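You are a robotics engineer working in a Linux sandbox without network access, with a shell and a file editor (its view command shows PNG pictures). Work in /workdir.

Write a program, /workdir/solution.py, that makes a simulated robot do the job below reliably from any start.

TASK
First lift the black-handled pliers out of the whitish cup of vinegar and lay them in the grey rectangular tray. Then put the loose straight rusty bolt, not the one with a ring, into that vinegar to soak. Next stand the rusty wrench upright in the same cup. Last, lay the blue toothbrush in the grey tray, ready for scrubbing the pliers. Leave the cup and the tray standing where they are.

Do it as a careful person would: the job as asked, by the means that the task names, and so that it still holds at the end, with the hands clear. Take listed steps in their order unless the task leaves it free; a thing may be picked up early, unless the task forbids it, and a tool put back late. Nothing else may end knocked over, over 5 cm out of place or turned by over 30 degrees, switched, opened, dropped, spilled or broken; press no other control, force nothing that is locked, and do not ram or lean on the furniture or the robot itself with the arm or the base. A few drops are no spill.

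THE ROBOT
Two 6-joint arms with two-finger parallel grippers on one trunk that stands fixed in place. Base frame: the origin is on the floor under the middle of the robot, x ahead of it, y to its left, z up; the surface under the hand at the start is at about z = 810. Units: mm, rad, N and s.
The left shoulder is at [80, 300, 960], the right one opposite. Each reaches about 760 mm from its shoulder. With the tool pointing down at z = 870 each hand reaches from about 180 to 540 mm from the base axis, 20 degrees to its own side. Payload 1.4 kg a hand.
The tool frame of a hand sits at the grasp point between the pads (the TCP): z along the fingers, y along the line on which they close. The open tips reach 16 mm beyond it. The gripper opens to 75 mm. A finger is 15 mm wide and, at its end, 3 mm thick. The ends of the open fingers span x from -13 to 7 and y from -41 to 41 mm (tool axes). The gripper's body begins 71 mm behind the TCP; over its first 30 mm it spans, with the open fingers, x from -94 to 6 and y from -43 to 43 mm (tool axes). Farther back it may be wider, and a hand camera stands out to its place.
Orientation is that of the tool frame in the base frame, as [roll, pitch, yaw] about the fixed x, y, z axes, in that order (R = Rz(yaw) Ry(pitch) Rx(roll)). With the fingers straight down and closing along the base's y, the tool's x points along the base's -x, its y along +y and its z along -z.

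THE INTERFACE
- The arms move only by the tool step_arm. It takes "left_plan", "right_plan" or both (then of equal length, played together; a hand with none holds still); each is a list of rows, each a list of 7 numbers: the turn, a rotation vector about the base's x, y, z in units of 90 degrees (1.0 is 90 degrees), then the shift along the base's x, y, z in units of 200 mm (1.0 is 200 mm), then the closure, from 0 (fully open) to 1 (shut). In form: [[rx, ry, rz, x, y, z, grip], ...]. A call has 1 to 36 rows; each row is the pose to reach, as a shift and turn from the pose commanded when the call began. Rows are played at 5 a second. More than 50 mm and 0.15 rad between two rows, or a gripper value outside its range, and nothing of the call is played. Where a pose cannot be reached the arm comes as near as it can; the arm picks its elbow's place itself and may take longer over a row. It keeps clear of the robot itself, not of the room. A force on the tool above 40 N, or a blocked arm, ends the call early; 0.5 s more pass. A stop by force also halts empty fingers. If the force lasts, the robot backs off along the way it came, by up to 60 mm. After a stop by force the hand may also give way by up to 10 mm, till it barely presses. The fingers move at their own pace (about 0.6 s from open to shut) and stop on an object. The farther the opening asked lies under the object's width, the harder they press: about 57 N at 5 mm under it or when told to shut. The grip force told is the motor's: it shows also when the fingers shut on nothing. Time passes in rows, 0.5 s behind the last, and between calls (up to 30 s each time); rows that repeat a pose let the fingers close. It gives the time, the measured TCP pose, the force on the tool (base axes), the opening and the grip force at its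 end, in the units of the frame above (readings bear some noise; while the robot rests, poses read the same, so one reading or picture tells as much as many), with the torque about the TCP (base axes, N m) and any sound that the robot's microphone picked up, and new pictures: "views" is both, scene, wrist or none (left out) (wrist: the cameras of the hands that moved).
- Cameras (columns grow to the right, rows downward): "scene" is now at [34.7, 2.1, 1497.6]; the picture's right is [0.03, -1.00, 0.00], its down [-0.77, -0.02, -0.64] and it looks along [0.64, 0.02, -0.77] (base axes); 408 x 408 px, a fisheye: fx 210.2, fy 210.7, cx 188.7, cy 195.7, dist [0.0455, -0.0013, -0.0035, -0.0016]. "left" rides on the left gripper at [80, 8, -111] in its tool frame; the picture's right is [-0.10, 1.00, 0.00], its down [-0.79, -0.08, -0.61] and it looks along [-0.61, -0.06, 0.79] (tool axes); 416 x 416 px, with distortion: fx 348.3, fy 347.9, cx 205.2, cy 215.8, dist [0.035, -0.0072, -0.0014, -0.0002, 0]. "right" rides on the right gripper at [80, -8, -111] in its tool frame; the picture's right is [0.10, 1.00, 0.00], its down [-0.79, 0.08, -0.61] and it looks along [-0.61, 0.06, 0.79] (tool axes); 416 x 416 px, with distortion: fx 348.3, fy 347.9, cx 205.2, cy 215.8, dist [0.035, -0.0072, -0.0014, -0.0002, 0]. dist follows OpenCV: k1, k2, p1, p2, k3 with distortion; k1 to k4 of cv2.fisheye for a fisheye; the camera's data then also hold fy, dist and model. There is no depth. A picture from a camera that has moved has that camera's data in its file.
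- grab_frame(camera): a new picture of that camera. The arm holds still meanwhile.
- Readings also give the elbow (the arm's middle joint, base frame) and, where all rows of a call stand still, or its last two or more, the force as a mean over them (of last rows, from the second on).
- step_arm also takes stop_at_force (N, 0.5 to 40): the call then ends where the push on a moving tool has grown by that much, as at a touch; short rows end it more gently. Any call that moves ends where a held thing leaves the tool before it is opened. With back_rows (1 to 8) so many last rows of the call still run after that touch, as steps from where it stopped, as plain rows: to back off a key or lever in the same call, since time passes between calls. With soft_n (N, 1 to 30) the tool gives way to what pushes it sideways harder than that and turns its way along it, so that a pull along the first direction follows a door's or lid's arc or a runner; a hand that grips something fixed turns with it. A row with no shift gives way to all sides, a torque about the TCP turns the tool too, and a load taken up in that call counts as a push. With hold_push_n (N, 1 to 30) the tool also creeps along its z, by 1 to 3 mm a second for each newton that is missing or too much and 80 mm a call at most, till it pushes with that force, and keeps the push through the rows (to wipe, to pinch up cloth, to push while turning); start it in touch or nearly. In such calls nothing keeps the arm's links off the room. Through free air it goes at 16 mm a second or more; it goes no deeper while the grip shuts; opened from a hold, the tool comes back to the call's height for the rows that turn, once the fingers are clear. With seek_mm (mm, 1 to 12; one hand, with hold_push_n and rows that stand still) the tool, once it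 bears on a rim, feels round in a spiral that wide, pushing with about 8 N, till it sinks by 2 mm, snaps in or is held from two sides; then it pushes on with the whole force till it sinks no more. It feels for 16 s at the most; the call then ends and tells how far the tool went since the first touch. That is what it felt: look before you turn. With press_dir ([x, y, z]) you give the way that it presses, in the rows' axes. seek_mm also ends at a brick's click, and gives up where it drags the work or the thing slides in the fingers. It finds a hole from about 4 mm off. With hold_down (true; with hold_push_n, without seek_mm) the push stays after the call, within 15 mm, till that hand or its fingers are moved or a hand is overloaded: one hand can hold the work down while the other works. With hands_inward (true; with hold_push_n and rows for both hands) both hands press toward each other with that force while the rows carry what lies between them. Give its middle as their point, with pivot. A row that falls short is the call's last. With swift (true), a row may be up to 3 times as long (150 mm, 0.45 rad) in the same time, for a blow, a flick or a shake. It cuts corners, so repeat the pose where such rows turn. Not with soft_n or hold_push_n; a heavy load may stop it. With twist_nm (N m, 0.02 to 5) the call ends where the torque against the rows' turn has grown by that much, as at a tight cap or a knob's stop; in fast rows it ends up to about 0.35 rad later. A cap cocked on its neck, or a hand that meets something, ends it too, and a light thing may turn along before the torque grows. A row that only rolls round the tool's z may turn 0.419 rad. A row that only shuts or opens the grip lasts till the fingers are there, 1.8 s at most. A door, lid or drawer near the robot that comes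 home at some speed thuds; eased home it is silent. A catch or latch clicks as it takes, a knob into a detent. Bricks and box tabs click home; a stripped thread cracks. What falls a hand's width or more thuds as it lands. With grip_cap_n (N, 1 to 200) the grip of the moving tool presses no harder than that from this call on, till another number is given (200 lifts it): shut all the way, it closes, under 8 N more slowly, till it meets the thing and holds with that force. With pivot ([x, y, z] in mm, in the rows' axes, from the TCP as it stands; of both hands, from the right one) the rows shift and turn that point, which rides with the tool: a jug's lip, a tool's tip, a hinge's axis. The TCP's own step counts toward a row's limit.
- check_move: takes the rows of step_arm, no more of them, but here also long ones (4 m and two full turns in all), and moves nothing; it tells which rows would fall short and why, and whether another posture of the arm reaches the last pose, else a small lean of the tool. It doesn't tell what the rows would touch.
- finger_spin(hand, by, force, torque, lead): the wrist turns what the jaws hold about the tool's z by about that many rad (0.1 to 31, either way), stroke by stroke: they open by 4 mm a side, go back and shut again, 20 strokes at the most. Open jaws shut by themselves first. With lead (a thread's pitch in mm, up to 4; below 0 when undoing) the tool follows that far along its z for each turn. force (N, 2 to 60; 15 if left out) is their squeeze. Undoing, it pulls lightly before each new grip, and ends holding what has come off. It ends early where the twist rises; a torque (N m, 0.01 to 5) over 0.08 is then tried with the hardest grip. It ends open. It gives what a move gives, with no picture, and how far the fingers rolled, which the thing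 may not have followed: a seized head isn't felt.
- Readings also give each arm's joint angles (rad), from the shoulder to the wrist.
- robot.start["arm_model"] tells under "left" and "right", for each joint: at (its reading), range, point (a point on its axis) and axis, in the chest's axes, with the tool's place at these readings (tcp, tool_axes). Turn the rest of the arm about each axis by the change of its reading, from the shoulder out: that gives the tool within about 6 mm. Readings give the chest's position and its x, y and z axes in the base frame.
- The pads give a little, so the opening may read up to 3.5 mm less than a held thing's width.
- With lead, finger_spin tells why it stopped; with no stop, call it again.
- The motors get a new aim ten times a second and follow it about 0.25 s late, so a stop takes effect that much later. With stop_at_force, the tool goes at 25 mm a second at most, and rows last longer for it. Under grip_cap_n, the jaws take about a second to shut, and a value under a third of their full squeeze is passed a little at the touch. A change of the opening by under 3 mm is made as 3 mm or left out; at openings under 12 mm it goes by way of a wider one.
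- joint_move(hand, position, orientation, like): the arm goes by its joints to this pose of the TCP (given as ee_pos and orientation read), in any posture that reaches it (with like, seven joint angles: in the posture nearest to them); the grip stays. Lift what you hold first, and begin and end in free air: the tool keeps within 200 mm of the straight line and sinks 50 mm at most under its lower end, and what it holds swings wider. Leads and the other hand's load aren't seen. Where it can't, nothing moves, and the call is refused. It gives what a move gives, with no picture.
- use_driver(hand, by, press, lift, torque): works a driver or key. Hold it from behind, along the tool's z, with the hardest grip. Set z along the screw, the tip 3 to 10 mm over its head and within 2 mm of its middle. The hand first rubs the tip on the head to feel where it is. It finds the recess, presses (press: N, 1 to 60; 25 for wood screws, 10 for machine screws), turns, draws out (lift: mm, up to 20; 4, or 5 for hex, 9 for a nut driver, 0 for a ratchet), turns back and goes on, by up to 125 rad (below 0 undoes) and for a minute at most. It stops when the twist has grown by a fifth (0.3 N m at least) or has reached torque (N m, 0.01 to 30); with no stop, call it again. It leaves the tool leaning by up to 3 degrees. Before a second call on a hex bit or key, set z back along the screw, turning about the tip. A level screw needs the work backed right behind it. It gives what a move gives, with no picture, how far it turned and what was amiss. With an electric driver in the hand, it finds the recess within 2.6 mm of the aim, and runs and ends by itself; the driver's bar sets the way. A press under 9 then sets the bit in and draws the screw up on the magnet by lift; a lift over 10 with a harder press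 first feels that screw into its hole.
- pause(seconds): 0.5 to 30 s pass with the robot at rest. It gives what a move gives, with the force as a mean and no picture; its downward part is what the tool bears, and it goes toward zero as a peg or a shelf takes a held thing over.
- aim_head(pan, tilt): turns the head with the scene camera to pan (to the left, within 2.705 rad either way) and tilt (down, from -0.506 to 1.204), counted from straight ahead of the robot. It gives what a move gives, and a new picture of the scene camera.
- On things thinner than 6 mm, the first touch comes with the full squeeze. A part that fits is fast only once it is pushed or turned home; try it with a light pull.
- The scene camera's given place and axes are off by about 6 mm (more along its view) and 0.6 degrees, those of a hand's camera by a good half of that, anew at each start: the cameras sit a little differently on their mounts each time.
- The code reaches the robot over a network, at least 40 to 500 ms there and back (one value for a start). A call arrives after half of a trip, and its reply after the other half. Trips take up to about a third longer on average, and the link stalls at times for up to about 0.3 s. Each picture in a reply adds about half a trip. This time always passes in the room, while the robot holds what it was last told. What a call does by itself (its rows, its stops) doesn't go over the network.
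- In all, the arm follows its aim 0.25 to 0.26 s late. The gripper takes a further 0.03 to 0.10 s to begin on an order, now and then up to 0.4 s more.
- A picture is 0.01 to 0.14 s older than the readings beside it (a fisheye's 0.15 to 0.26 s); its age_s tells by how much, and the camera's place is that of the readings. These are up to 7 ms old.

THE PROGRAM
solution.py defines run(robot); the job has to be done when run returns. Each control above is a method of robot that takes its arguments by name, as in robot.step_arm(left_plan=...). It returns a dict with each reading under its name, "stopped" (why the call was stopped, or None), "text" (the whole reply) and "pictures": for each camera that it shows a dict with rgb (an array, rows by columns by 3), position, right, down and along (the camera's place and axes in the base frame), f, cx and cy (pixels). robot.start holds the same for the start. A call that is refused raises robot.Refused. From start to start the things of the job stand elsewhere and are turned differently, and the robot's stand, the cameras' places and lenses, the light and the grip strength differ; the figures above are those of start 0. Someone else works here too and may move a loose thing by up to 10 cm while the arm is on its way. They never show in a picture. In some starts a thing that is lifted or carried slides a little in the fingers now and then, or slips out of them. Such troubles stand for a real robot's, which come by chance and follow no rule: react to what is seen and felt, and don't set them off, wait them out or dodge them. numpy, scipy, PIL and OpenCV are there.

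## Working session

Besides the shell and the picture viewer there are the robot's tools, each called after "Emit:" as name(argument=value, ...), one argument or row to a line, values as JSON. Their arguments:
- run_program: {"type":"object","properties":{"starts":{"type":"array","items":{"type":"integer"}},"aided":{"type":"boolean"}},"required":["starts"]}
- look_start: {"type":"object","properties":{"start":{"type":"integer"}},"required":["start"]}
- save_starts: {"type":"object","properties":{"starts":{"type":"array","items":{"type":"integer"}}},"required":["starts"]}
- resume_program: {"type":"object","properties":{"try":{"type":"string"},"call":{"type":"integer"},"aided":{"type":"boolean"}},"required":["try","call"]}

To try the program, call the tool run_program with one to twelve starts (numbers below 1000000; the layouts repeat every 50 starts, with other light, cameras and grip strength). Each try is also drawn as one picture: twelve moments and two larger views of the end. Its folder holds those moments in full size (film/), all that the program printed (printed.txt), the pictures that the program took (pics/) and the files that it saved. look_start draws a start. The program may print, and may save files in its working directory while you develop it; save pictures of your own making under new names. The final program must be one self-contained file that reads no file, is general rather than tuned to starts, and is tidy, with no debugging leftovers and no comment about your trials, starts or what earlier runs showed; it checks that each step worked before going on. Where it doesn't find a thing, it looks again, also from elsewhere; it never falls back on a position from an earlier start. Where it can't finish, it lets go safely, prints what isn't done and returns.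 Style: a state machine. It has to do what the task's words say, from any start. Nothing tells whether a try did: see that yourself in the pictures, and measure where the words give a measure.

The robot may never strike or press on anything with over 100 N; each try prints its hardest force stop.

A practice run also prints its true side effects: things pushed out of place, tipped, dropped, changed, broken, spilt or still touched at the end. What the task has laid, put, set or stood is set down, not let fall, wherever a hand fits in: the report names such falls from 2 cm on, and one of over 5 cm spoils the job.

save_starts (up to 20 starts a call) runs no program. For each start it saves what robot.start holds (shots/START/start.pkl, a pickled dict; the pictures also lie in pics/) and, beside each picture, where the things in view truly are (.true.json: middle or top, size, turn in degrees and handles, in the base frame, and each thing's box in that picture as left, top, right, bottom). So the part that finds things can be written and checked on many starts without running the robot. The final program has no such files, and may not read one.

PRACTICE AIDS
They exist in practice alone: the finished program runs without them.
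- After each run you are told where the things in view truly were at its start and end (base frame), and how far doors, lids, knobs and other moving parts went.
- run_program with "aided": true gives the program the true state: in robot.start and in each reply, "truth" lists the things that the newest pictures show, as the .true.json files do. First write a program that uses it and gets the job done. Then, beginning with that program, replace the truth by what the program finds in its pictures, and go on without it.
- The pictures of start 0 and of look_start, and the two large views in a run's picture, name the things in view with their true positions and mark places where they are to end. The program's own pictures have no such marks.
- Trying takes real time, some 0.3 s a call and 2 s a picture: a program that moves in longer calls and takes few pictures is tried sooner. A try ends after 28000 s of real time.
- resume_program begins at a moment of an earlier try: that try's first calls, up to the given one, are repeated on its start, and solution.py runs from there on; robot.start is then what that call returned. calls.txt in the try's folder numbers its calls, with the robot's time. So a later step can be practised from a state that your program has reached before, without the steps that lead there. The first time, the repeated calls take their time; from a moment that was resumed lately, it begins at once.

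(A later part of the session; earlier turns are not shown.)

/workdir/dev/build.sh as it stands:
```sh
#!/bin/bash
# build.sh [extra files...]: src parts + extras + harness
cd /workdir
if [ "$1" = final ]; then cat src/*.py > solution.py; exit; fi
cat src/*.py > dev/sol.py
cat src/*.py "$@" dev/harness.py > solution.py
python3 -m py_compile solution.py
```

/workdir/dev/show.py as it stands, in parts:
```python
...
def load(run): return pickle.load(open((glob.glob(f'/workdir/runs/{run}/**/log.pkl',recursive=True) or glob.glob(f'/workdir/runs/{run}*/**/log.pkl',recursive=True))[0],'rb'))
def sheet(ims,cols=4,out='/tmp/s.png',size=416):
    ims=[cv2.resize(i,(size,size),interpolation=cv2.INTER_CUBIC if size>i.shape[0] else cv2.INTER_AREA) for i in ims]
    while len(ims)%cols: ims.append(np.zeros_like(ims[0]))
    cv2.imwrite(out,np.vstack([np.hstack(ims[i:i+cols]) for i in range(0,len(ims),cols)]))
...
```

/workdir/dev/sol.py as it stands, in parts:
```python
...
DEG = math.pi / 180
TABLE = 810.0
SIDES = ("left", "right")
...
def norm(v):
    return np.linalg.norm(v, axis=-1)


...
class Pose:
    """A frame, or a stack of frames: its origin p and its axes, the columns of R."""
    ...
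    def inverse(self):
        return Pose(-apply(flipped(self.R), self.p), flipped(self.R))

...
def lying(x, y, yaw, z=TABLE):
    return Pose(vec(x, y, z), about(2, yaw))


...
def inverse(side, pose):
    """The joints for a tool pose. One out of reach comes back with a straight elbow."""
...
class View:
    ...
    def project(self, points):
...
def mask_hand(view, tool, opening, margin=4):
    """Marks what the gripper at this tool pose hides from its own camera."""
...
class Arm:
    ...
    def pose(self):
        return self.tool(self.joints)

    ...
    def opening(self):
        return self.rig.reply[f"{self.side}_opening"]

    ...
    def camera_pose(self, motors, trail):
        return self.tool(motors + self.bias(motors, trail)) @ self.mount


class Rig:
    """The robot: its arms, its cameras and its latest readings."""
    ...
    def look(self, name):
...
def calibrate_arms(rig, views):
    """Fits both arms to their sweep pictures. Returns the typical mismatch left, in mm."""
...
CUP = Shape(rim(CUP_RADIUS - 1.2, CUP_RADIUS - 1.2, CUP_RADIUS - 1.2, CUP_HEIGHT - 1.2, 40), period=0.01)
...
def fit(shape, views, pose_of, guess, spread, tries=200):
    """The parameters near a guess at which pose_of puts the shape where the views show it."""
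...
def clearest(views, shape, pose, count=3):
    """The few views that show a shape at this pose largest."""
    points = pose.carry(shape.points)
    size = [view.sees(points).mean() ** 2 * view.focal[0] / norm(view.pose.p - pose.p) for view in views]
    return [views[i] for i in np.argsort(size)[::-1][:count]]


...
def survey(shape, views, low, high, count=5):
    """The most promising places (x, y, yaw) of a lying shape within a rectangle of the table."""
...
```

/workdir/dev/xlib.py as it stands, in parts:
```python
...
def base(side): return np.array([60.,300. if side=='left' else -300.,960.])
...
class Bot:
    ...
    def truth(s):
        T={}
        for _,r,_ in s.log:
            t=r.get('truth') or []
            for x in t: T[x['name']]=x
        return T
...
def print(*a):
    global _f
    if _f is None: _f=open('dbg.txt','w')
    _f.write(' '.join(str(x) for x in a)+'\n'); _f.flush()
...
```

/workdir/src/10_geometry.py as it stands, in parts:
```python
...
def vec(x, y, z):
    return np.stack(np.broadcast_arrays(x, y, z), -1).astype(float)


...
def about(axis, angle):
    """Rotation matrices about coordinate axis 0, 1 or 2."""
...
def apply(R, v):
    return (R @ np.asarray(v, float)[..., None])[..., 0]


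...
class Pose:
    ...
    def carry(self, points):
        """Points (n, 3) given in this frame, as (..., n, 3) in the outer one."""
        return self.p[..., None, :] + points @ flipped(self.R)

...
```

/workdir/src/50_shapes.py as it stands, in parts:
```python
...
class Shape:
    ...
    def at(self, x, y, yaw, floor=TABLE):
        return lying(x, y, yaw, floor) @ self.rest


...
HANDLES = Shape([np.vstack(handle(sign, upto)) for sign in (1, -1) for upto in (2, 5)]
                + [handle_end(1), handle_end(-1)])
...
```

```bash
cd /workdir && cat src/60_room.py src/70_planning.py
```

```text
# ---------------------------------------------------------------- the room

CUP_FLOOR, TRAY_FLOOR = TABLE + 4, TABLE + 2.5


def wall_gap(outside, above):
    """The distance from a thin upright wall, of points so far outside it and above its rim."""
    return np.hypot(outside, np.maximum(above, 0))


def outside_cup(cup, points):
    share = np.clip((points[..., 2] - TABLE) / CUP_HEIGHT, 0, 1)
    return norm(points[..., :2] - cup.p[:2]) - (CUP_FLOOR_RADIUS + share * (CUP_RADIUS - 1.5 - CUP_FLOOR_RADIUS))


def outside_tray(tray, points):
    corner = np.abs((points - tray.p) @ tray.R[:, :2]) - (TRAY_HALF - 2 - 18)
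    taper = 5 * np.clip(1 - (points[..., 2] - TABLE) / TRAY_HEIGHT, 0, 1)
    return norm(np.maximum(corner, 0)) + np.minimum(corner.max(-1), 0) - 18 + taper


def joined(*solids):
    """Several (centres, radii) as one."""
    shape = np.broadcast_shapes(*[centres.shape[:-2] for centres, _ in solids])
    return (np.concatenate([np.broadcast_to(c, shape + c.shape[-2:]) for c, _ in solids], -2),
            np.concatenate([radii for _, radii in solids]))


def placed(solid, pose):
    return pose.carry(solid[:, :3]), solid[:, 3]


def hand_solid(tool, opening):
    return placed(np.vstack([balls(finger_points(opening), 0), PALM]), tool)


def lowest(solid):
    return (solid[0][..., 2] - solid[1]).min(-1)


def between(first, second):
    """The gap between a stack of solids and a single one."""
    (centres, radii), (others, their_radii) = first, second
    gaps = (cdist(centres.reshape(-1, 3), others) - their_radii).min(1)
    return (gaps.reshape(centres.shape[:-1]) - radii).min(-1)


class Room:
    """What is known of the things on the table."""

    def __init__(self):
        self.cup = self.tray = None
        self.other_cups = []
        self.places = {}
        self.chart = Chart((200, -700), (900, 700), 4.0)
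        self.clutter = np.zeros(self.chart.points.shape[:2], np.float32)

    def map_clutter(self, views):
        """Marks where the table is unseen or not bare: a hole, a thing, its edge."""
        tones = []
        for view in views:
            seen = view.sees(self.chart.points)
            tone = sample(view.tones(2.0), view.project(self.chart.points)).mean(-1)
            tones.append(np.ma.masked_array(tone - np.percentile(tone[seen], 75) if seen.any() else tone, ~seen))
        dark = np.ma.median(np.ma.stack(tones), axis=0).filled(-1) < -0.4
        self.clutter = blur(dark.astype(np.float32), 4)

    def clutter_at(self, points):
        return 1 - sample(1 - self.clutter, (points[..., 1::-1] - self.chart.low[::-1]) / self.chart.step)

    def gap(self, solid, ignoring=()):
        """How far a solid is from everything that stands or lies on the table."""
        centres, radii = solid
        gaps = [np.full(centres.shape[:-1], 200.0)]
        height = centres[..., 2] - TABLE
        if self.cup:
            gaps.append(wall_gap(outside_cup(self.cup, centres), height - CUP_HEIGHT) - 1.5)
        if self.tray:
            gaps.append(wall_gap(outside_tray(self.tray, centres), height - TRAY_HEIGHT) - 1)
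        gaps += [wall_gap(np.maximum(outside_cup(cup, centres), 0), height - CUP_HEIGHT) - 10
                 for cup in self.other_cups]
        gap = (np.min(gaps, 0) - radii).min(-1)
        things = [placed(item.shape.solid, place) for item, place in self.places.items() if item not in ignoring]
        return np.minimum(gap, between(solid, joined(*things))) if things else gap

    def in_cup(self, place):
        return outside_cup(self.cup, place.p) < 0 and abs(place.R[2, 0]) > 0.5

    def in_tray(self, item, place):
        return outside_tray(self.tray, placed(item.shape.solid, place)[0]).max() < 4

    def floor_under(self, point):
        return TRAY_FLOOR if self.tray and outside_tray(self.tray, point) < 0 else TABLE


# ---------------------------------------------------------------- planning
# Every plan is the minimum of a cost over a few parameters. A cost of IMPOSSIBLE or more
# means that a joint limit or a needed gap is not kept.

IMPOSSIBLE = 1000.0
PAD = 0.5            # tool x of the middle of the pads' ends
HANDLE_GRIP = -65.0  # where along the pliers the fingers take the handles


def minimise(cost, bounds, size=160, rounds=10):
    """Evolves random parameters within bounds. Returns the least cost and its parameters."""
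    low, high = np.array(bounds, float).T
    trials = RANDOM.uniform(low, high, (4 * size, len(low)))
    costs = cost(*trials.T)
    for _ in range(rounds):
        best = np.argsort(costs)[:size // 8]
        a, b, c = trials[RANDOM.choice(best, (3, size))]
        new = np.clip(a + 0.6 * (b - c) + RANDOM.normal(0, 0.015, a.shape) * (high - low), low, high)
        trials, costs = np.vstack([trials[best], new]), np.r_[costs[best], cost(*new.T)]
    return costs.min(), trials[costs.argmin()]


def shortfall(value, need, wish, weight):
    """No cost from the wished value up, the weight at the needed one, IMPOSSIBLE below that."""
    lack = np.maximum(wish - value, 0) / (wish - need)
    return np.where(lack > 1, IMPOSSIBLE * lack, weight * lack ** 2)


def reach_cost(arm, *tools):
    return shortfall(np.min([arm.slack(arm.solve(tool)) for tool in tools], 0), 0.03, 0.25, 4)


def backed(tool, distance):
    return tool.shifted(-distance * tool.R[..., 2])


def raised(pose, height):
    return pose.shifted(vec(0, 0, height))


def arm_solid(arm, q, opening=None):
    """Hand, load and links of an arm at the joints q."""
    tool = arm.tool(q)
    load = [placed(arm.held.shape.solid, tool @ arm.hold)] if arm.held else []
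    return joined(hand_solid(tool, arm.opening if opening is None else opening), arm.links(q), *load)


def free_gap(room, arm, q):
    """The gap that an arm on its way keeps from the table, the things and the other arm."""
    solid, other = arm_solid(arm, q), arm.rig.other(arm)
    centres, radii = arm_solid(other, other.joints)
    return np.min([room.gap(solid), lowest(solid) - TABLE,
                   between(solid, (centres[::4], radii[::4] + 25))], 0)


def hand_cost(room, tool, opening, ignoring, need=3.0):
    """The cost of a hand's nearness to things, where only its fingertips may touch the table."""
    return (shortfall(room.gap(hand_solid(tool, opening), ignoring), need, need + 12, 6)
            + shortfall(lowest(placed(PALM, tool)) - TABLE, 6, 25, 4))


def plan_path(room, arm, goal):
    """A joint path to a goal, bowed as far as it takes to keep clear of everything."""
    start = arm.joints
    count = int(np.abs((goal - start) * LEVER).max() / 30) + 8
    t = np.linspace(0, 1, count)
    bows = np.stack([np.sin(math.pi * t ** 0.6), np.sin(math.pi * (1 - t) ** 0.6)], -1)
    straight = np.linspace(start, goal, count)
    ends = free_gap(room, arm, straight[[0, -1]])
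    allowed = np.minimum(np.minimum(ends[0] + 150 * t, ends[1] + 150 * (1 - t)) - 2, 25)

    def bowed(swivel, *bends):
        shoulder, elbow = (np.stack(bends[i::2], -1) @ bows.T for i in (0, 1))
        swing = swivel[:, None] * np.sin(math.pi * t)
        return straight + np.stack([swing, shoulder, elbow, -shoulder - elbow, 0 * swing, 0 * swing], -1)

    def cost(*parameters):
        paths = bowed(*parameters)
        return (shortfall((free_gap(room, arm, paths) - allowed).min(-1), -12, 0, 30)
                + shortfall(arm.slack(paths[:, 1:-1]).min(-1), -0.06, 0, 5) + 10 * norm(np.array(parameters).T) ** 2)

    if cost(*np.zeros((5, 1)))[0] < 1:
        return straight
    least, best = minimise(cost, [(-0.3, 0.3)] + [(-0.6, 0.2), (-0.5, 0.5)] * 2, size=32, rounds=6)
    if least >= IMPOSSIBLE:
        raise Trouble(f"the {arm.side} arm has no clear way")
    return bowed(*best[:, None])[0]


def plan_escape(room, arm, wish):
    """The end of a straight move that takes the hand and its load away from all it is near."""
    here = arm.pose

    def end(x, y, z, tip):
        return Pose(here.p + vec(x, y, z), here.R @ about(1, tip))

    def cost(x, y, z, tip):
        q = arm.solve(here.towards(end(x, y, z, tip)[:, None], np.linspace(0.08, 1, 9)))
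        gaps = free_gap(room, arm, q)
        return (shortfall(gaps[:, -1], 0.4 * wish, wish, 60) + (np.maximum(4 - gaps, 0) ** 2).sum(-1)
                + shortfall(arm.slack(q[:, 3:]).min(-1), -0.03, 0.15, 4)
                + z / 60 + (x ** 2 + y ** 2) / 30 ** 2 + (tip / 0.2) ** 2)

    return end(*minimise(cost, [(-70, 70), (-70, 70), (10, 200), (-0.4, 0.4)], size=64, rounds=8)[1])


def plan_view(room, arm, points, distance=260, steepness=60 * DEG, across=None, keep_off=None):
    """A tool pose from which an arm's camera sees the points, if it can across the given plane."""
    centre = points.mean(0)
    aim = np.array([0, -0.27, 1])
    straighten = about(0, -math.atan2(-aim[1], aim[2]))
    joints = arm.joints

    def camera(azimuth, dip, span, roll):
        R = about(2, azimuth) @ about(1, math.pi / 2 + dip) @ about(2, math.pi / 2 + roll)
        return Pose(centre - span[..., None] * R[..., 2], R @ straighten)

    def cost(azimuth, dip, span, roll):
        eye = camera(azimuth, dip, span, roll)
        q = arm.solve(eye @ arm.mount.inverse())
        seen = sample(arm.lens.free, arm.lens.pixels(eye.inverse().carry(points))).mean(-1)
        sight = centre + unit(eye.p - centre)[:, None] * np.arange(70, 200, 10)[:, None], np.zeros(13)
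        other = arm.rig.other(arm)
        hidden = np.minimum(room.gap(sight, ITEMS), between(sight, hand_solid(other.pose, other.opening)))
        total = (shortfall(arm.slack(q), 0.03, 0.2, 2) + shortfall(free_gap(room, arm, q), 20, 45, 4)
                 + 25 * (1 - seen) + ((span - distance) / 70) ** 2 + ((dip - steepness) / (14 * DEG)) ** 2
                 + 5 * np.clip(1 - hidden / 20, 0, 1) + 0.3 * norm(q - joints))
        if across is not None:
            total += 12 * (1 - (unit(eye.p - centre) @ across) ** 2)
        if keep_off is not None:
            total += shortfall(between(arm_solid(arm, q), keep_off), 30, 70, 4)
        return total

    facing = bearing(arm.side, centre)
    least, best = minimise(cost, [(facing - 1.6, facing + 1.6), (10 * DEG, 89 * DEG), (190, 560), (-2.2, 2.2)])
    if least >= IMPOSSIBLE:
        raise Trouble(f"the {arm.side} hand cannot get a view")
    return camera(*best) @ arm.mount.inverse()


def grasp(item, place, grip, station, pitch, lean):
    """The tool pose that takes a lying item, and the item's pose in the tool frame.

    The fingers close across the item at x = station, their ends on the floor. They are pitched
    along the item and lean across it; the camera is on the item's -x side unless flipped.
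    """
    _, _, width, flip, _ = grip
    axes = tool_axes(flip, pitch)
    R = about(2, place.yaw) @ about(0, lean) @ axes
    point = place.p + np.asarray(station)[..., None] * place.R[..., 0]
    floor = place.p[..., 2] - item.shape.rest.p[2]
    drop = -(R[..., 2, :] @ finger_points(width)[:18].T).min(-1)
    pad = vec(PAD, 0, np.maximum((floor + drop + PAD * R[..., 2, 0] - point[..., 2]) / -R[..., 2, 2], 0))
    turned = flipped(axes) @ item.shape.rest.R
    return Pose(point - apply(R, pad), R), Pose(pad - np.asarray(station)[..., None] * turned[..., 0], turned)


def grasp_cost(room, arm, item, place, grip, station, pitch, lean):
    tool, hold = grasp(item, place, grip, station, pitch, lean)
    depth = hold.p[..., 2] + station * hold.R[..., 2, 0]
    return (grip[4] + reach_cost(arm, tool, backed(tool, 75), raised(tool, 50))
            + hand_cost(room, tool, grip[2] + 22, [item]) + shortfall(-depth, -17, -12, 12)
            + (pitch / (25 * DEG)) ** 2 + (lean / (12 * DEG)) ** 2)


def resting(item, hold, level, roll, slope, floor):
    """The tool pose at which a held item, rolled and sloped from a level pose, meets the floor."""
    thing = level @ Pose(np.zeros(3), about(1, slope) @ about(0, roll) @ item.shape.rest.R)
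    tool = thing @ hold.inverse()
    low = lowest(joined(placed(item.shape.solid, thing), (tool.carry(finger_points(24)[:18]), np.zeros(18))))
    return raised(tool, floor - low)


class IntoTray:
    """Ways of laying an item in the tray."""

    def __init__(self, room, item):
        self.room, self.item = room, item
        self.bounds = [(-35, 35), (-45, 45), (0, 2), (-0.4, 0.4), (-0.8, 0.8), (-0.2, 0.2), (0, 12)]

    def tool(self, arm, hold, x, y, reverse, yaw, roll, slope, height):
        level = self.room.tray @ lying(x, y, yaw + math.pi * (reverse > 1), 0)
        return resting(self.item, hold, level, roll, slope, TRAY_FLOOR + height)

    def entry(self, tool, hold):
        return raised(tool, TRAY_HEIGHT + 30)

    def cost(self, arm, hold, opening, x, y, reverse, yaw, roll, slope, height):
        room, tool = self.room, self.tool(arm, hold, x, y, reverse, yaw, roll, slope, height)
        centres, radii = placed(self.item.shape.solid, tool @ hold)
        inside = -(outside_tray(room.tray, centres) + radii).max(-1)
        total = (reach_cost(arm, tool, self.entry(tool, hold)) + shortfall(inside, 3, 13, 8)
                 + hand_cost(room, tool, opening + 10, [THE_PLIERS, self.item])
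                 + (roll / (15 * DEG)) ** 2 + (slope / (5 * DEG)) ** 2 + height / 3)
        if self.item is THE_PLIERS:
            return total + np.maximum(16 - y * np.sign(room.tray.R[:, 1] @ (room.tray.p - FOOT["right"])), 0) / 6
        if THE_PLIERS in room.places:
            others, their_radii = placed(PLIERS.solid, room.places[THE_PLIERS])
            beside = between((centres * [1, 1, 0], radii), (others * [1, 1, 0], their_radii))
            total += np.clip(6 - beside, 0, 12) * 0.7
        return total


class IntoCup:
    """Ways of lowering an item, free end first, into the cup."""

    def __init__(self, room, item, blocked=()):
        self.room, self.item, self.blocked = room, item, blocked
        self.stands = item is THE_WRENCH
        self.bounds = [(-0.9, 0.9), (-0.45, 0.45), (-0.2, 0.2), (-24, 24), (-24, 24), (0, 14 if self.stands else 90)]

    def foot(self, hold):
        """The direction of the item's free end, and that end, in the tool frame."""
        axis = hold.R[..., 0] * np.sign((hold.R[..., 0] * (hold.p - vec(0, 0, 10))).sum(-1))[..., None]
        return axis, hold.p + axis * (self.item.shape.solid[:, 0] + self.item.shape.solid[:, 3]).max()

    def tool(self, arm, hold, swing, lean, roll, x, y, height):
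        axis, foot = self.foot(hold)
        tilt = math.pi / 2 - np.arctan2(axis[..., 2], axis[..., 0]) + lean
        R = tool_axes(bearing(arm.side, self.room.cup.p) + swing, tilt, roll)
        return Pose(self.room.cup.p + vec(x, y, CUP_FLOOR - TABLE + height) - apply(R, foot), R)

    def entry(self, tool, hold):
        foot = tool.p + apply(tool.R, self.foot(hold)[1])
        return raised(tool, TABLE + CUP_HEIGHT + 22 - foot[..., 2])

    def cost(self, arm, hold, opening, swing, lean, roll, x, y, height):
        room, tool = self.room, self.tool(arm, hold, swing, lean, roll, x, y, height)
        solid = centres, radii = placed(self.item.shape.solid, tool @ hold)
        low = centres[..., 2] < TABLE + CUP_HEIGHT + 5
        inside = np.where(low, -outside_cup(room.cup, centres) - radii, 30).min(-1)
        total = (reach_cost(arm, tool, self.entry(tool, hold)) + (swing / 0.5) ** 2
                 + hand_cost(room, tool, opening + 22, [self.item, THE_BOLT], need=4))
        if not self.stands:
            return total + shortfall(inside, 5, 16, 6) + height / 5
        offset, up = vec(x, y, 0), -apply(tool.R, self.foot(hold)[0])
        total += (shortfall(inside, 2, 6, 3) + height / 3 + ((norm(offset) - 15) / 7) ** 2
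                  + (norm(up[..., :2] - 0.1 * unit(offset)[..., :2]) / 0.08) ** 2)
        if THE_BOLT in room.places:
            total += np.maximum(7 - between(solid, placed(BOLT.solid, room.places[THE_BOLT])), 0)
        return total + sum(np.maximum(20 - norm(offset[..., :2] - spot), 0) for spot in self.blocked)


class OntoTable:
    """Ways of laying an item on bare table, handy for the arm that is nearest to its goal."""

    def __init__(self, room, item):
        self.room, self.item = room, item
        goal = room.tray if item.goal == "tray" else room.cup
        self.next_foot = min(FOOT.values(), key=lambda foot: norm(foot - goal.p))
        self.bounds = [(300, 520), (-420, 420), (-math.pi, math.pi), (-0.4, 0.4), (-0.15, 0.15)]

    def tool(self, arm, hold, x, y, yaw, roll, slope):
        return resting(self.item, hold, lying(x, y, yaw), roll, slope, TABLE)

    def entry(self, tool, hold):
        return raised(tool, 50)

    def spot_cost(self, thing):
        solid = placed(self.item.shape.solid, thing)
        return (shortfall(self.room.gap(solid, [self.item]), 20, 70, 10) + 40 * self.room.clutter_at(solid[0]).max(-1)
                + (np.maximum(norm((thing.p - self.next_foot)[..., :2]) - 400, 0) / 25) ** 2)

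    def cost(self, arm, hold, opening, x, y, yaw, roll, slope):
        tool = self.tool(arm, hold, x, y, yaw, roll, slope)
        return (reach_cost(arm, tool, self.entry(tool, hold)) + self.spot_cost(tool @ hold)
                + hand_cost(self.room, tool, opening + 12, [self.item], need=10)
                + (roll / (12 * DEG)) ** 2 + (slope / (5 * DEG)) ** 2)


def plan_grasp(room, arms, item, way):
    """The cheapest arm, grip and (station, pitch, lean) from which the way can be gone, or None."""
    place, plans = room.places[item], []
    for arm, grip in itertools.product(arms, item.grips):
        bounds = [grip[:2], (-30 * DEG, 45 * DEG), (-35 * DEG, 35 * DEG)]

        def taking(*how):
            return grasp_cost(room, arm, item, place, grip, *how)

        def both(*how):
            hold = grasp(item, place, grip, *how[:3])[1]
            return taking(*how[:3]) + way.cost(arm, hold, grip[2], *how[3:])

        if minimise(taking, bounds, size=48, rounds=4)[0] < IMPOSSIBLE:
            cost, how = minimise(both, bounds + way.bounds, rounds=14)
            plans.append((cost, arm, grip, how[:3]))
    best = min(plans, key=lambda plan: plan[0], default=[IMPOSSIBLE])
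    return best[1:] if best[0] < IMPOSSIBLE else None


def plan_release(arm, way):
    """The tool pose at which the held item is to be let go."""
    least, how = minimise(lambda *how: way.cost(arm, arm.hold, arm.opening, *how), way.bounds, rounds=14)
    if least >= IMPOSSIBLE:
        raise Trouble(f"the {arm.held.name} cannot be set down as held")
    return way.tool(arm, arm.hold, *how)


def handle_grasp(place, behind, swing, tilt):
    """The tool pose that takes both handles of the standing pliers, with the fingers on the rim."""
    across = place.R[:, 1]
    R = tool_axes(math.atan2(across[1], across[0]) + math.pi * (behind - 0.5) + swing, tilt)
    point = place.p + HANDLE_GRIP * place.R[:, 0]
    tool = Pose(point - apply(R, vec(-3, 0, 3)), R)
    return raised(tool, TABLE + CUP_HEIGHT - (tool.p + apply(R, vec(FINGER_FRONT, 0, 0)))[..., 2])


def plan_handle_grasp(room, arms):
    """The best arm and (behind, swing, tilt) for drawing the pliers out of the cup."""
    place, plans = room.places[THE_PLIERS], []
    for arm, behind in itertools.product(arms, (0, 1)):
        def cost(swing, tilt, back, tip):
            tool = handle_grasp(place, behind, swing, tilt)
            up = Pose(raised(backed(tool, back), 160).p, tool.R @ about(1, -tip))
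            body = placed(PALM, tool)
            return (reach_cost(arm, tool, raised(tool, 45), up) + shortfall(room.gap(body, [THE_PLIERS]), 3, 15, 4)
                    + shortfall(lowest(body) - TABLE, 6, 25, 4)
                    + (swing / (5 * DEG)) ** 2 + ((tilt - 80 * DEG) / (8 * DEG)) ** 2 + (back / 15) ** 2 + (tip / 0.2) ** 2)

        least, how = minimise(cost, [(-0.35, 0.35), (55 * DEG, 90 * DEG), (0, 35), (0, 0.3)], size=64)
        plans.append((least, arm, (behind, *how[:2])))
    least, arm, how = min(plans, key=lambda plan: plan[0])
    if least >= IMPOSSIBLE:
        raise Trouble("the pliers' handles are out of reach")
    return arm, how


def plan_laying_arc(room, arm):
    """Tool poses that set the nose of the hanging pliers on bare table and swing them down flat."""
    way, nose = OntoTable(room, THE_PLIERS), vec(79, 0, 0)
    face_up = about(0, math.pi * (arm.hold.R[2, 2] > 0))
    slopes = np.linspace(66, 4, 12) * DEG

    def arc(x, y, yaw):
        R = about(2, yaw)[..., None, :, :] @ about(1, slopes) @ face_up
        return Pose(vec(x, y, TABLE + 2)[..., None, :] - R @ nose, R)

    def cost(x, y, yaw):
        things = arc(x, y, yaw)[:, [0, 4, 8, 11]]
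        tools = things @ arm.hold.inverse()
        return (reach_cost(arm, raised(tools[:, 0], 45), tools[:, 1], tools[:, 2], tools[:, 3])
                + way.spot_cost(things[:, 3]) + hand_cost(room, tools, FULL_OPENING, [THE_PLIERS], need=10).max(-1)
                + norm(things.p[:, 0] - arm.pose.p) / 200)

    least, how = minimise(cost, [(230, 480), (-420, 420), (math.pi - 1.7, math.pi + 1.7)], size=96)
    if least >= IMPOSSIBLE:
        raise Trouble("there is no room to lay the pliers down")
    return arc(*how) @ arm.hold.inverse()
```

```bash
cd /workdir && cat dev/harness.py dev/off.py dev/x_sweep.py dev/show.py dev/t_survey.py; ls runs; ls /tmp/fit_* 2>/dev/null; cat runs/011_start1/printed.txt | head -20; ls runs/011_start1 runs/011_start1/pics | head -50
```

```text
# ---- dev harness
import pickle as _pk
class _Spy:
    def __init__(s,r): s._r=r; s.start=r.start; s.Refused=r.Refused; s.log=[('start',r.start,{},None)]; s.truth={}; s.tag=''; s._t(r.start)
    def _t(s,res):
        for x in res.get('truth') or []: s.truth[x['name']]=x
    def __getattr__(s,n):
        f=getattr(s._r,n)
        def g(**k):
            res=f(**k); s.log.append((s.tag or n,res,k,_state())); s._t(res); return res
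        return g
_RIG=[]
_init=Rig.__init__
def _rig_init(self,robot): _init(self,robot); _RIG[:]=[self]
Rig.__init__=_rig_init
def _state():
    return {s:dict(trail=a.trail.copy(),offset=a.offset,mount=(a.mount.p,a.mount.R),base=(a.base.p,a.base.R),command=a.command) for s,a in _RIG[0].arms.items()} if _RIG else None
_dbgf=None
def dbg(*a):
    global _dbgf
    if _dbgf is None: _dbgf=open('dbg.txt','w')
    _dbgf.write(' '.join(str(x) for x in a)+'\n'); _dbgf.flush()
np.set_printoptions(precision=1,suppress=True,linewidth=170)
_run=run
def run(robot):
    global SPY
    SPY=_Spy(robot)
    try: _run(SPY)
    finally: _pk.dump(SPY.log,open('log.pkl','wb'))
# offline helpers: rebuild rig + views from a log
import sys,os,time,pickle,glob; sys.path.insert(0,'/workdir/dev')
import sol; from sol import *
from show import load,sheet
np.set_printoptions(precision=1,suppress=True,linewidth=170)
class Fake:
    Refused=RuntimeError
    def __init__(s,start): s.start=start
    def grab_frame(s,camera): return s.next
def replay(run,upto=None):
    L=load(run); fk=Fake(L[0][1]); rig=Rig(fk); views=[]; truth={}
    for n,(tag,r,k,st) in enumerate(L[:upto]):
        for side,a in (st or {}).items():
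            A=rig.arms[side]; A.trail=a['trail']; A.offset=a['offset']; A.mount=Pose(*a['mount']); A.base=Pose(*a.get('base',(np.zeros(3),np.eye(3))))
        for x in r.get('truth') or []: truth[x['name']]=x
        if 'left_ee_pos' in r: rig.reply=r
        elif r.get('pictures'):
            fk.next=r; v=rig.look(k['camera']); v.tag=tag; v.truth=dict(truth); v.n=n; v.opening={s:rig.arms[s].opening for s in SIDES}; views.append(v)
    return rig,views,truth
def u8(v): return np.clip(v.rgb[:,:,::-1],0,255).astype(np.uint8).copy()

RUNS=['011_start%d'%i for i in (1,3,4,5,9,13,17,20,23,27,31,33)]
def calibrated(run):
    rig,V,T=replay(run); f=f'/tmp/fit_{run}.pkl'
    if not os.path.exists(f):
        m=calibrate_arms(rig,[v for v in V if v.tag=='sweep']); print(run,'mis %.2f'%m,[(a.offset/DEG).round(1) for a in rig.arms.values()])
        pickle.dump({s:(a.offset,a.mount.p,a.mount.R,a.base.p,a.base.R) for s,a in rig.arms.items()},open(f,'wb'))
    for s,(o,p,R,bp,bR) in pickle.load(open(f,'rb')).items(): rig.arms[s].offset=o; rig.arms[s].mount=Pose(p,R); rig.arms[s].base=Pose(bp,bR)
    for v in V:
        rig.locate(v)
        if v.name in SIDES: mask_hand(v,v.pose@rig.arms[v.name].mount.inverse(),v.opening[v.name])
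    return rig,V,T
def tpose(t,z=TABLE): return lying(t['centre'][0],t['centre'][1],t['yaw']*DEG,z)

def park(side):
    s=1 if side=='left' else -1
    return Pose(vec(250,520*s,1020),tool_axes(50*s*DEG,15*DEG))
def run(robot):
    rig=Rig(robot)
    rig.call('aim_head',pan=0.0,tilt=0.9)
    def go(arm,pose):
        arm.follow(np.linspace(arm.joints,inverse(arm.side,pose),30),'fast')
        return arm.pose.p-pose.p
    for arm in rig.arms.values():
        arm.glide(arm.pose.shifted([-30,0,70]),'fast'); go(arm,park(arm.side))
    SPY.tag='scene'; rig.look('scene')
    for side,arm in rig.arms.items():
        s=1 if side=='left' else -1
        for x,y,z,t,r in ((340,360,900,5,-10),(400,260,1020,15,10),(420,170,1030,25,80),(600,160,1040,62,105),(470,50,1030,30,0),(400,100,1030,25,-80),(290,60,1020,15,5)):
            p=vec(x,y*s,z); pose=Pose(p,tool_axes(bearing(side,p),t*DEG,r*s*DEG))
            assert arm.slack(inverse(side,pose))>0,(x,y,z)
            SPY.tag='sweep'
            e=go(arm,pose); n=len(SPY.log); rig.look(side); 
            arm.settle(pose,1.5); dbg(side,e,'->',arm.pose.p-pose.p,len(SPY.log)-n-1)
        go(arm,park(side))
import sys,pickle,glob,numpy as np,cv2
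def load(run): return pickle.load(open((glob.glob(f'/workdir/runs/{run}/**/log.pkl',recursive=True) or glob.glob(f'/workdir/runs/{run}*/**/log.pkl',recursive=True))[0],'rb'))
def sheet(ims,cols=4,out='/tmp/s.png',size=416):
    ims=[cv2.resize(i,(size,size),interpolation=cv2.INTER_CUBIC if size>i.shape[0] else cv2.INTER_AREA) for i in ims]
    while len(ims)%cols: ims.append(np.zeros_like(ims[0]))
    cv2.imwrite(out,np.vstack([np.hstack(ims[i:i+cols]) for i in range(0,len(ims),cols)]))
def pics(run):
    out=[]; last={}
    for i,(tag,r,*_) in enumerate(load(run)):
        last={**last,**r}
        for c,p in (r.get('pictures') or {}).items(): out.append((i,tag,c,p,last))
    return out
if __name__=='__main__':
    P=pics(sys.argv[1]); sel=[int(x) for x in sys.argv[4:]] or range(len(P)); ims=[]
    for n in sel:
        i,tag,c,p,r=P[n]; im=p['rgb'][:,:,::-1].copy(); cv2.putText(im,f'{n} {tag} {c}',(4,14),0,.5,(0,0,255),1); ims.append(im)
    print([(n,P[n][1],P[n][2][0]) for n in sel])
    sheet(ims,int(sys.argv[2]),size=int(sys.argv[3]))
from off import *
S={'coach bolt':BOLT,'old wrench':WRENCH,'blue toothbrush':BRUSH,'fish print cup':CUP,'soaking tray':TRAY}
mode=sys.argv[2]
for run in RUNS[int(sys.argv[1])::2]:
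    rig,V,T=calibrated(run); W=[v for v in V if v.tag==mode]; out=[]; t0=time.time()
    for name,sh in S.items():
        t=T[name]; c=survey(sh,W,(280,-600),(850,520),4); r=[]
        for x,y,a in c:
            vs=clearest(W,sh,sh.at(x,y,a),5 if sh.is_rim else 3)
            b=max((fit(sh,vs,sh.at,g,(6,6,.06 if sh.is_rim else .15),60) for g in ([(x,y,a)] if sh in (CUP,TRAY) else [(x,y,a),(x,y,a+np.pi)] if sh is not BRUSH else [(x,y,a),(x-71*np.cos(a),y-71*np.sin(a),a+np.pi)])),key=lambda b:b[1])
            r.append((b[1],b[0][:2]-t['centre'][:2],wrap(b[0][2]-t['yaw']*DEG)/DEG))
        g=[k for k in range(len(r)) if norm(r[k][1])<30]; o=[x for x in r if norm(x[1])>=30]; o=max(o,key=lambda a:a[0])
        out.append(name.split()[-1][:4]+(' #%d %.2f'%(g[0],r[g[0]][0])+(' %d,%d,%d'%(*r[g[0]][1],r[g[0]][2]) if sh is TRAY or mode=='scene' else '') if g else ' MISS')+' /%.2f'%(o[0]))
    print(run[9:],' | '.join(out),'%ds'%(time.time()-t0))
003_start9
004_start0
005_start0
005_start100
005_start50
006_start0
007_start0
008_start0
009_start0
010_start1
010_start2
011_start1
011_start13
011_start17
011_start20
011_start23
011_start27
011_start3
011_start31
011_start33
011_start4
011_start5
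011_start9
/tmp/fit_011_start1.pkl
/tmp/fit_011_start13.pkl
/tmp/fit_011_start17.pkl
/tmp/fit_011_start20.pkl
/tmp/fit_011_start23.pkl
/tmp/fit_011_start27.pkl
/tmp/fit_011_start3.pkl
/tmp/fit_011_start31.pkl
/tmp/fit_011_start33.pkl
/tmp/fit_011_start4.pkl
/tmp/fit_011_start5.pkl
/tmp/fit_011_start9.pkl
runs/011_start1:
calls.txt
dbg.txt
film
film.png
log.pkl
pics
printed.txt
solution.py

runs/011_start1/pics:
000_left.json
000_left.png
000_right.json
000_right.png
000_scene.json
000_scene.png
001_scene.json
001_scene.png
007_scene.json
007_scene.png
009_left.json
009_left.png
011_left.json
011_left.png
014_left.json
014_left.png
016_left.json
016_left.png
019_left.json
019_left.png
026_left.json
026_left.png
028_left.json
028_left.png
034_right.json
034_right.png
038_right.json
038_right.png
042_right.json
042_right.png
045_right.json
045_right.png
050_right.json
050_right.png
053_right.json
053_right.png
056_right.json
056_right.png
```

View /workdir/start0/pics/000_scene.png

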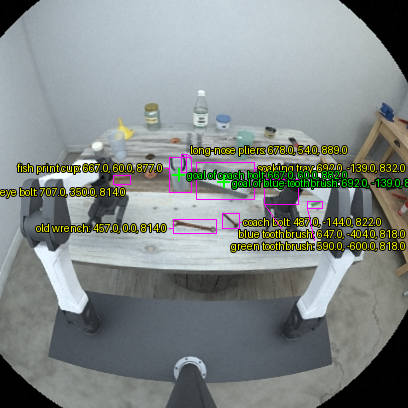

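```bash
cd /workdir && cat > dev/off.py <<'EOF'
# offline helpers: rebuild rig + views from a log
import sys,os,time,pickle,glob; sys.path.insert(0,'/workdir/dev')
import sol; from sol import *
from show import load,sheet
np.set_printoptions(precision=1,suppress=True,linewidth=170)
class Fake:
    Refused=RuntimeError
    def __init__(s,start): s.start=start
    def grab_frame(s,camera): return s.next
def setstate(rig,st):
    for side,a in (st or {}).items():
        A=rig.arms[side]; A.trail=a['trail']; A.offset=a['offset']; A.mount=Pose(*a['mount']); A.base=Pose(*a.get('base',(np.zeros(3),np.eye(3)))); A.command=a['command']
def replay(run,upto=None):
    L=load(run); fk=Fake(L[0][1]); rig=Rig(fk); views=[]; truth={}
    for n,(tag,r,k,st) in enumerate(L[:upto]):
        setstate(rig,st)
        for x in r.get('truth') or []: truth[x['name']]=x
        if 'left_ee_pos' in r: rig.reply=r
        elif r.get('pictures') and k['camera']!='scene':
            fk.next=r; v=rig.arms[k['camera']].look(); v.tag=tag; v.truth=dict(truth); v.n=n; v.opening={s:rig.arms[s].opening for s in SIDES}; v.tools={s:rig.arms[s].pose for s in SIDES}; views.append(v)
    for v in views: v.pose=rig.arms[v.name].camera_pose(v.motors,v.trail)
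    return rig,views,truth
def u8(v): return np.clip(v.rgb[:,:,::-1],0,255).astype(np.uint8).copy()

RUNS=['011_start%d'%i for i in (1,3,4,5,9,13,17,20,23,27,31,33)]
def calibrated(run):
    rig,V,T=replay(run); f=f'/tmp/fit_{run}.pkl'
    if not os.path.exists(f):
        m=calibrate_arms(rig,[v for v in V if v.tag=='sweep']); print(run,'mis %.2f'%m,[(a.offset/DEG).round(1) for a in rig.arms.values()])
        pickle.dump({s:(a.offset,a.mount.p,a.mount.R,a.base.p,a.base.R) for s,a in rig.arms.items()},open(f,'wb'))
    for s,(o,p,R,bp,bR) in pickle.load(open(f,'rb')).items(): rig.arms[s].offset=o; rig.arms[s].mount=Pose(p,R); rig.arms[s].base=Pose(bp,bR)
    for v in V:
        v.pose=rig.arms[v.name].camera_pose(v.motors,v.trail)
        mask_hand(v,v.pose@rig.arms[v.name].mount.inverse(),v.opening[v.name])
    return rig,V,T
def tpose(t,z=TABLE): return lying(t['centre'][0],t['centre'][1],t['yaw']*DEG,z)
def crop(v,centre,mm=90,size=200,marks=()):
    c=v.project(np.asarray(centre,float)); s=size/2/(mm*v.focal[0]/norm(v.pose.p-centre))
    M=np.array([[s,0,size/2-s*c[0]],[0,s,size/2-s*c[1]]]); im=cv2.warpAffine(u8(v),M,(size,size),flags=cv2.INTER_CUBIC)
    for k,P in enumerate(marks):
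        for p in (v.project(P).reshape(-1,2)-c)*s+size/2: cv2.circle(im,(int(p[0]*4),int(p[1]*4)),2,[(0,0,255),(0,255,0),(255,0,255),(0,255,255)][k%4],-1,shift=2)
    return im
EOF
dev/build.sh && cat > dev/_a.py <<'EOF'
from off import *
rig,V,T=calibrated(RUNS[0])
for n in ('fish print cup','long-nose pliers','pliers handle'): print(T[n])
ims=[]
for run in RUNS[:6]:
    rig,V,T=calibrated(run); c=np.array(T['fish print cup']['centre'],float); c[2]=930
    for v in clearest(V,CUP,lying(c[0],c[1],0),6): ims.append(crop(v,c,90,200))
sheet(ims,6,size=200)
EOF
cd dev && OMP_NUM_THREADS=1 python3 _a.py
```

```text
{'name': 'fish print cup', 'centre': [612.0, 60.0, 877.0], 'size': [91.0, 91.0, 134.0], 'yaw': -90.0, 'tilt': 0, 'foot_top_z': [810.0, 944.0]}
{'name': 'long-nose pliers', 'centre': [623.0, 54.0, 889.0], 'size': [161.0, 49.0, 11.0], 'yaw': -155.0, 'tilt': 70, 'foot_top_z': [811.0, 967.0]}
{'name': 'pliers handle', 'centre': [614.0, 78.0, 893.0], 'handles': [[624.0, 97.0, 942.0]], 'moves': 'turns', 'axis': [-0.86, -0.39, 0.34], 'pivot': [607.0, 62.0, 858.0], 'now': -0.0, 'shut_open': [0.0, 42.0]}
```

View /tmp/s.png

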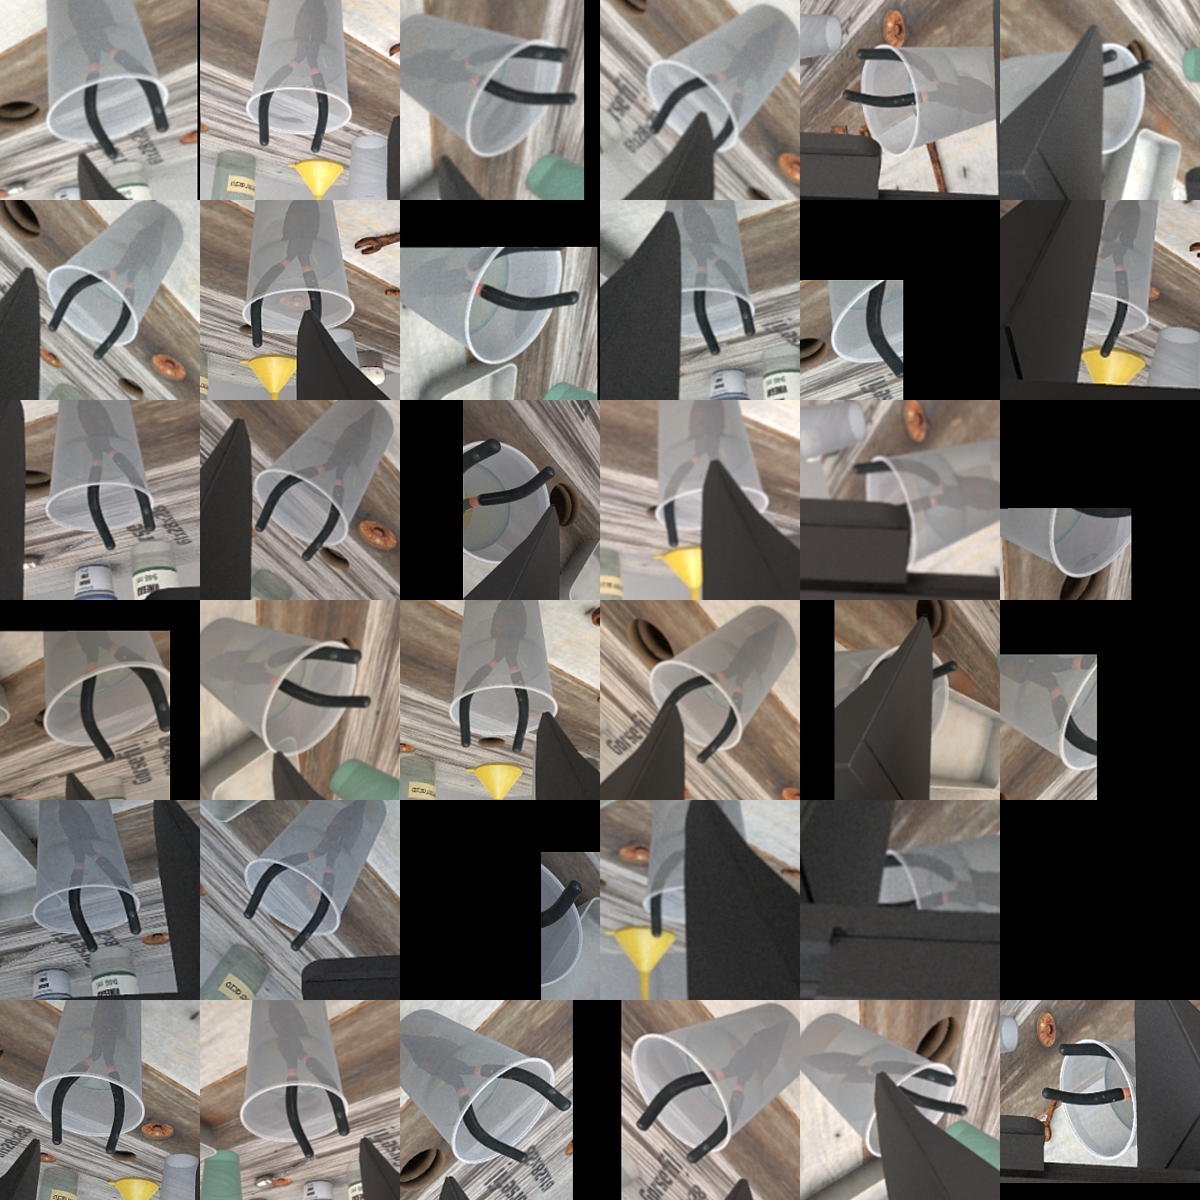

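```bash
cd /workdir && cat > dev/_a.py <<'EOF'
from off import *
def standing(cup):
    def pose_of(azimuth, out, aside, lean, skew, z):
        R = about(2, azimuth) @ about(1, math.pi / 2 + lean) @ about(2, skew)
        top = cup.p + apply(about(2, azimuth), vec(out, aside, z))
        return Pose(top + 80 * R[..., 0], R)
    return pose_of
ims=[]
for run in RUNS[int(sys.argv[1])::2]:
    rig,V,T=calibrated(run); W=[v for v in V if v.tag=='sweep']; t0=time.time()
    for x,y,a in survey(CUP,W,(300,-450),(850,450),4):
        g,s=fit(CUP,clearest(W,CUP,CUP.at(x,y,0),5),CUP.at,(x,y,0),(6,6,0),60)
        if s<0.35: continue
        cup=CUP.at(*g); po=standing(cup); vs=clearest(W,CUP,cup,6)
        az=np.arange(0,360,30)*DEG
        res=[fit(HANDLES,vs,po,(a,32,0,20*DEG,0,154.5),(.3,5,12,.05,.08,2),30) for a in az]
        b,sc=max(res,key=lambda r:r[1])
        true=norm(g[:2]-T['fish print cup']['centre'][:2])<30
        if true:
            b,sc=fit(HANDLES,vs,po,b,(.1,4,4,.08,.08,3),150)
            for v in vs[:3]: ims.append(crop(v,cup.p+[10,10,140],60,200,[po(*b).carry(HANDLES.points)]))
        print(run[9:],true,'rim %.2f hand %.2f'%(s,sc),b*[1/DEG,1,1,1/DEG,1/DEG,1] if true else '','%.0fs'%(time.time()-t0))
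sheet(ims,6,size=200,out='/tmp/s%s.png'%sys.argv[1])
EOF
cd dev && (OMP_NUM_THREADS=1 python3 _a.py 0 & OMP_NUM_THREADS=1 python3 _a.py 1; wait)
```

```text
3 True rim 0.73 hand 0.92 [ 25.3  36.7  -0.4  23.2  -0.6 152.3] 3s
3 False rim 0.53 hand 0.24  4s
5 True rim 0.75 hand 0.91 [ 26.2  37.7  -2.   25.2   0.3 152.8] 2s
13 True rim 0.81 hand 0.90 [ 24.6  36.9  -2.   23.9   1.9 151.3] 2s
20 True rim 0.77 hand 0.83 [ 25.4  37.5  -1.5  24.5   1.1 151.6] 2s
27 True rim 0.55 hand 0.83 [ 21.2  34.9   1.1  19.8   0.7 150.7] 2s
27 False rim 0.70 hand 0.29  3s
33 True rim 0.65 hand 0.94 [ 24.9  36.3  -1.1  20.8  -0.1 152.5] 2s
1 True rim 0.65 hand 0.87 [ 24.8  37.9  -1.3  23.    1.2 150.8] 3s
4 True rim 0.65 hand 0.83 [ 23.3  37.3  -1.1  23.5  -0.4 151.8] 2s
9 True rim 0.61 hand 0.89 [ 26.6  38.5  -3.   25.    1.5 150.9] 2s
17 True rim 0.59 hand 0.89 [ 25.   34.6  -2.   18.7   2.2 150.6] 2s
23 True rim 0.74 hand 0.88 [ 24.8  37.6  -0.5  24.7  -0.6 151.4] 2s
23 False rim 0.71 hand 0.25  3s
31 True rim 0.74 hand 0.87 [ 23.7  34.6   0.5  20.1   0.3 150.5] 2s
31 False rim 0.63 hand 0.25  3s
```

View /tmp/s0.png

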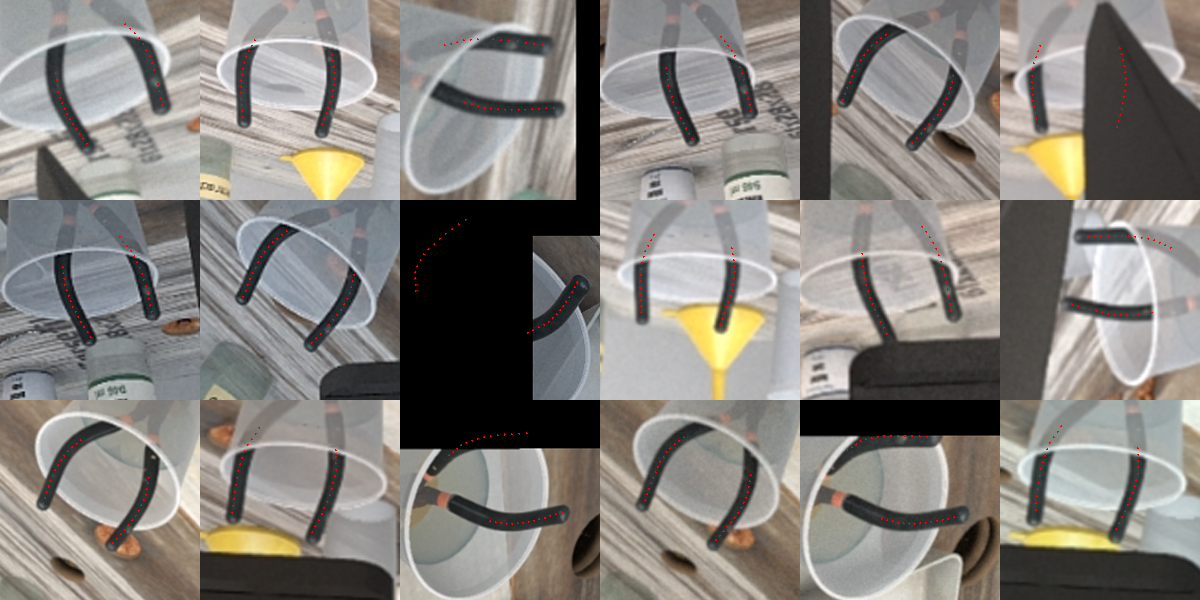

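```bash
cd /workdir && ls shots | sort -n | tr '\n' ' '; ls shots/1 shots/1/pics; python3 - <<'EOF'
import json
d=json.load(open('/workdir/shots/1/pics/000_scene.true.json'))
print(type(d)); 
L=d if isinstance(d,list) else d.get('things',d)
print([ (x['name'],x.get('centre'),x.get('yaw')) for x in L])
EOF
```

```text
0 1 2 3 4 5 6 7 8 9 10 11 12 13 14 15 16 17 18 19 20 21 22 23 24 25 26 27 28 29 30 31 32 33 34 shots/1:
pics
start.pkl

shots/1/pics:
000_left.json
000_left.png
000_left.true.json
000_right.json
000_right.png
000_right.true.json
000_scene.json
000_scene.png
000_scene.true.json
<class 'dict'>
[('long-nose pliers', [623.0, 54.0, 889.0], -155.0), ('soaking tray', [541.0, -190.0, 832.0], 10.0), ('coach bolt', [495.0, -2.0, 822.0], -173.0), ('fish print cup', [612.0, 60.0, 877.0], -90.0), ('old wrench', [533.0, 209.0, 814.0], -4.0), ('blue toothbrush', [529.0, -366.0, 818.0], -153.0), ('pliers handle', [614.0, 78.0, 893.0], None), ('green toothbrush', [590.0, -600.0, 818.0], -70.0), ('rinse cup', [842.0, -250.0, 877.0], -60.0), ('plain cup', [832.0, 400.0, 877.0], -90.0)]
```

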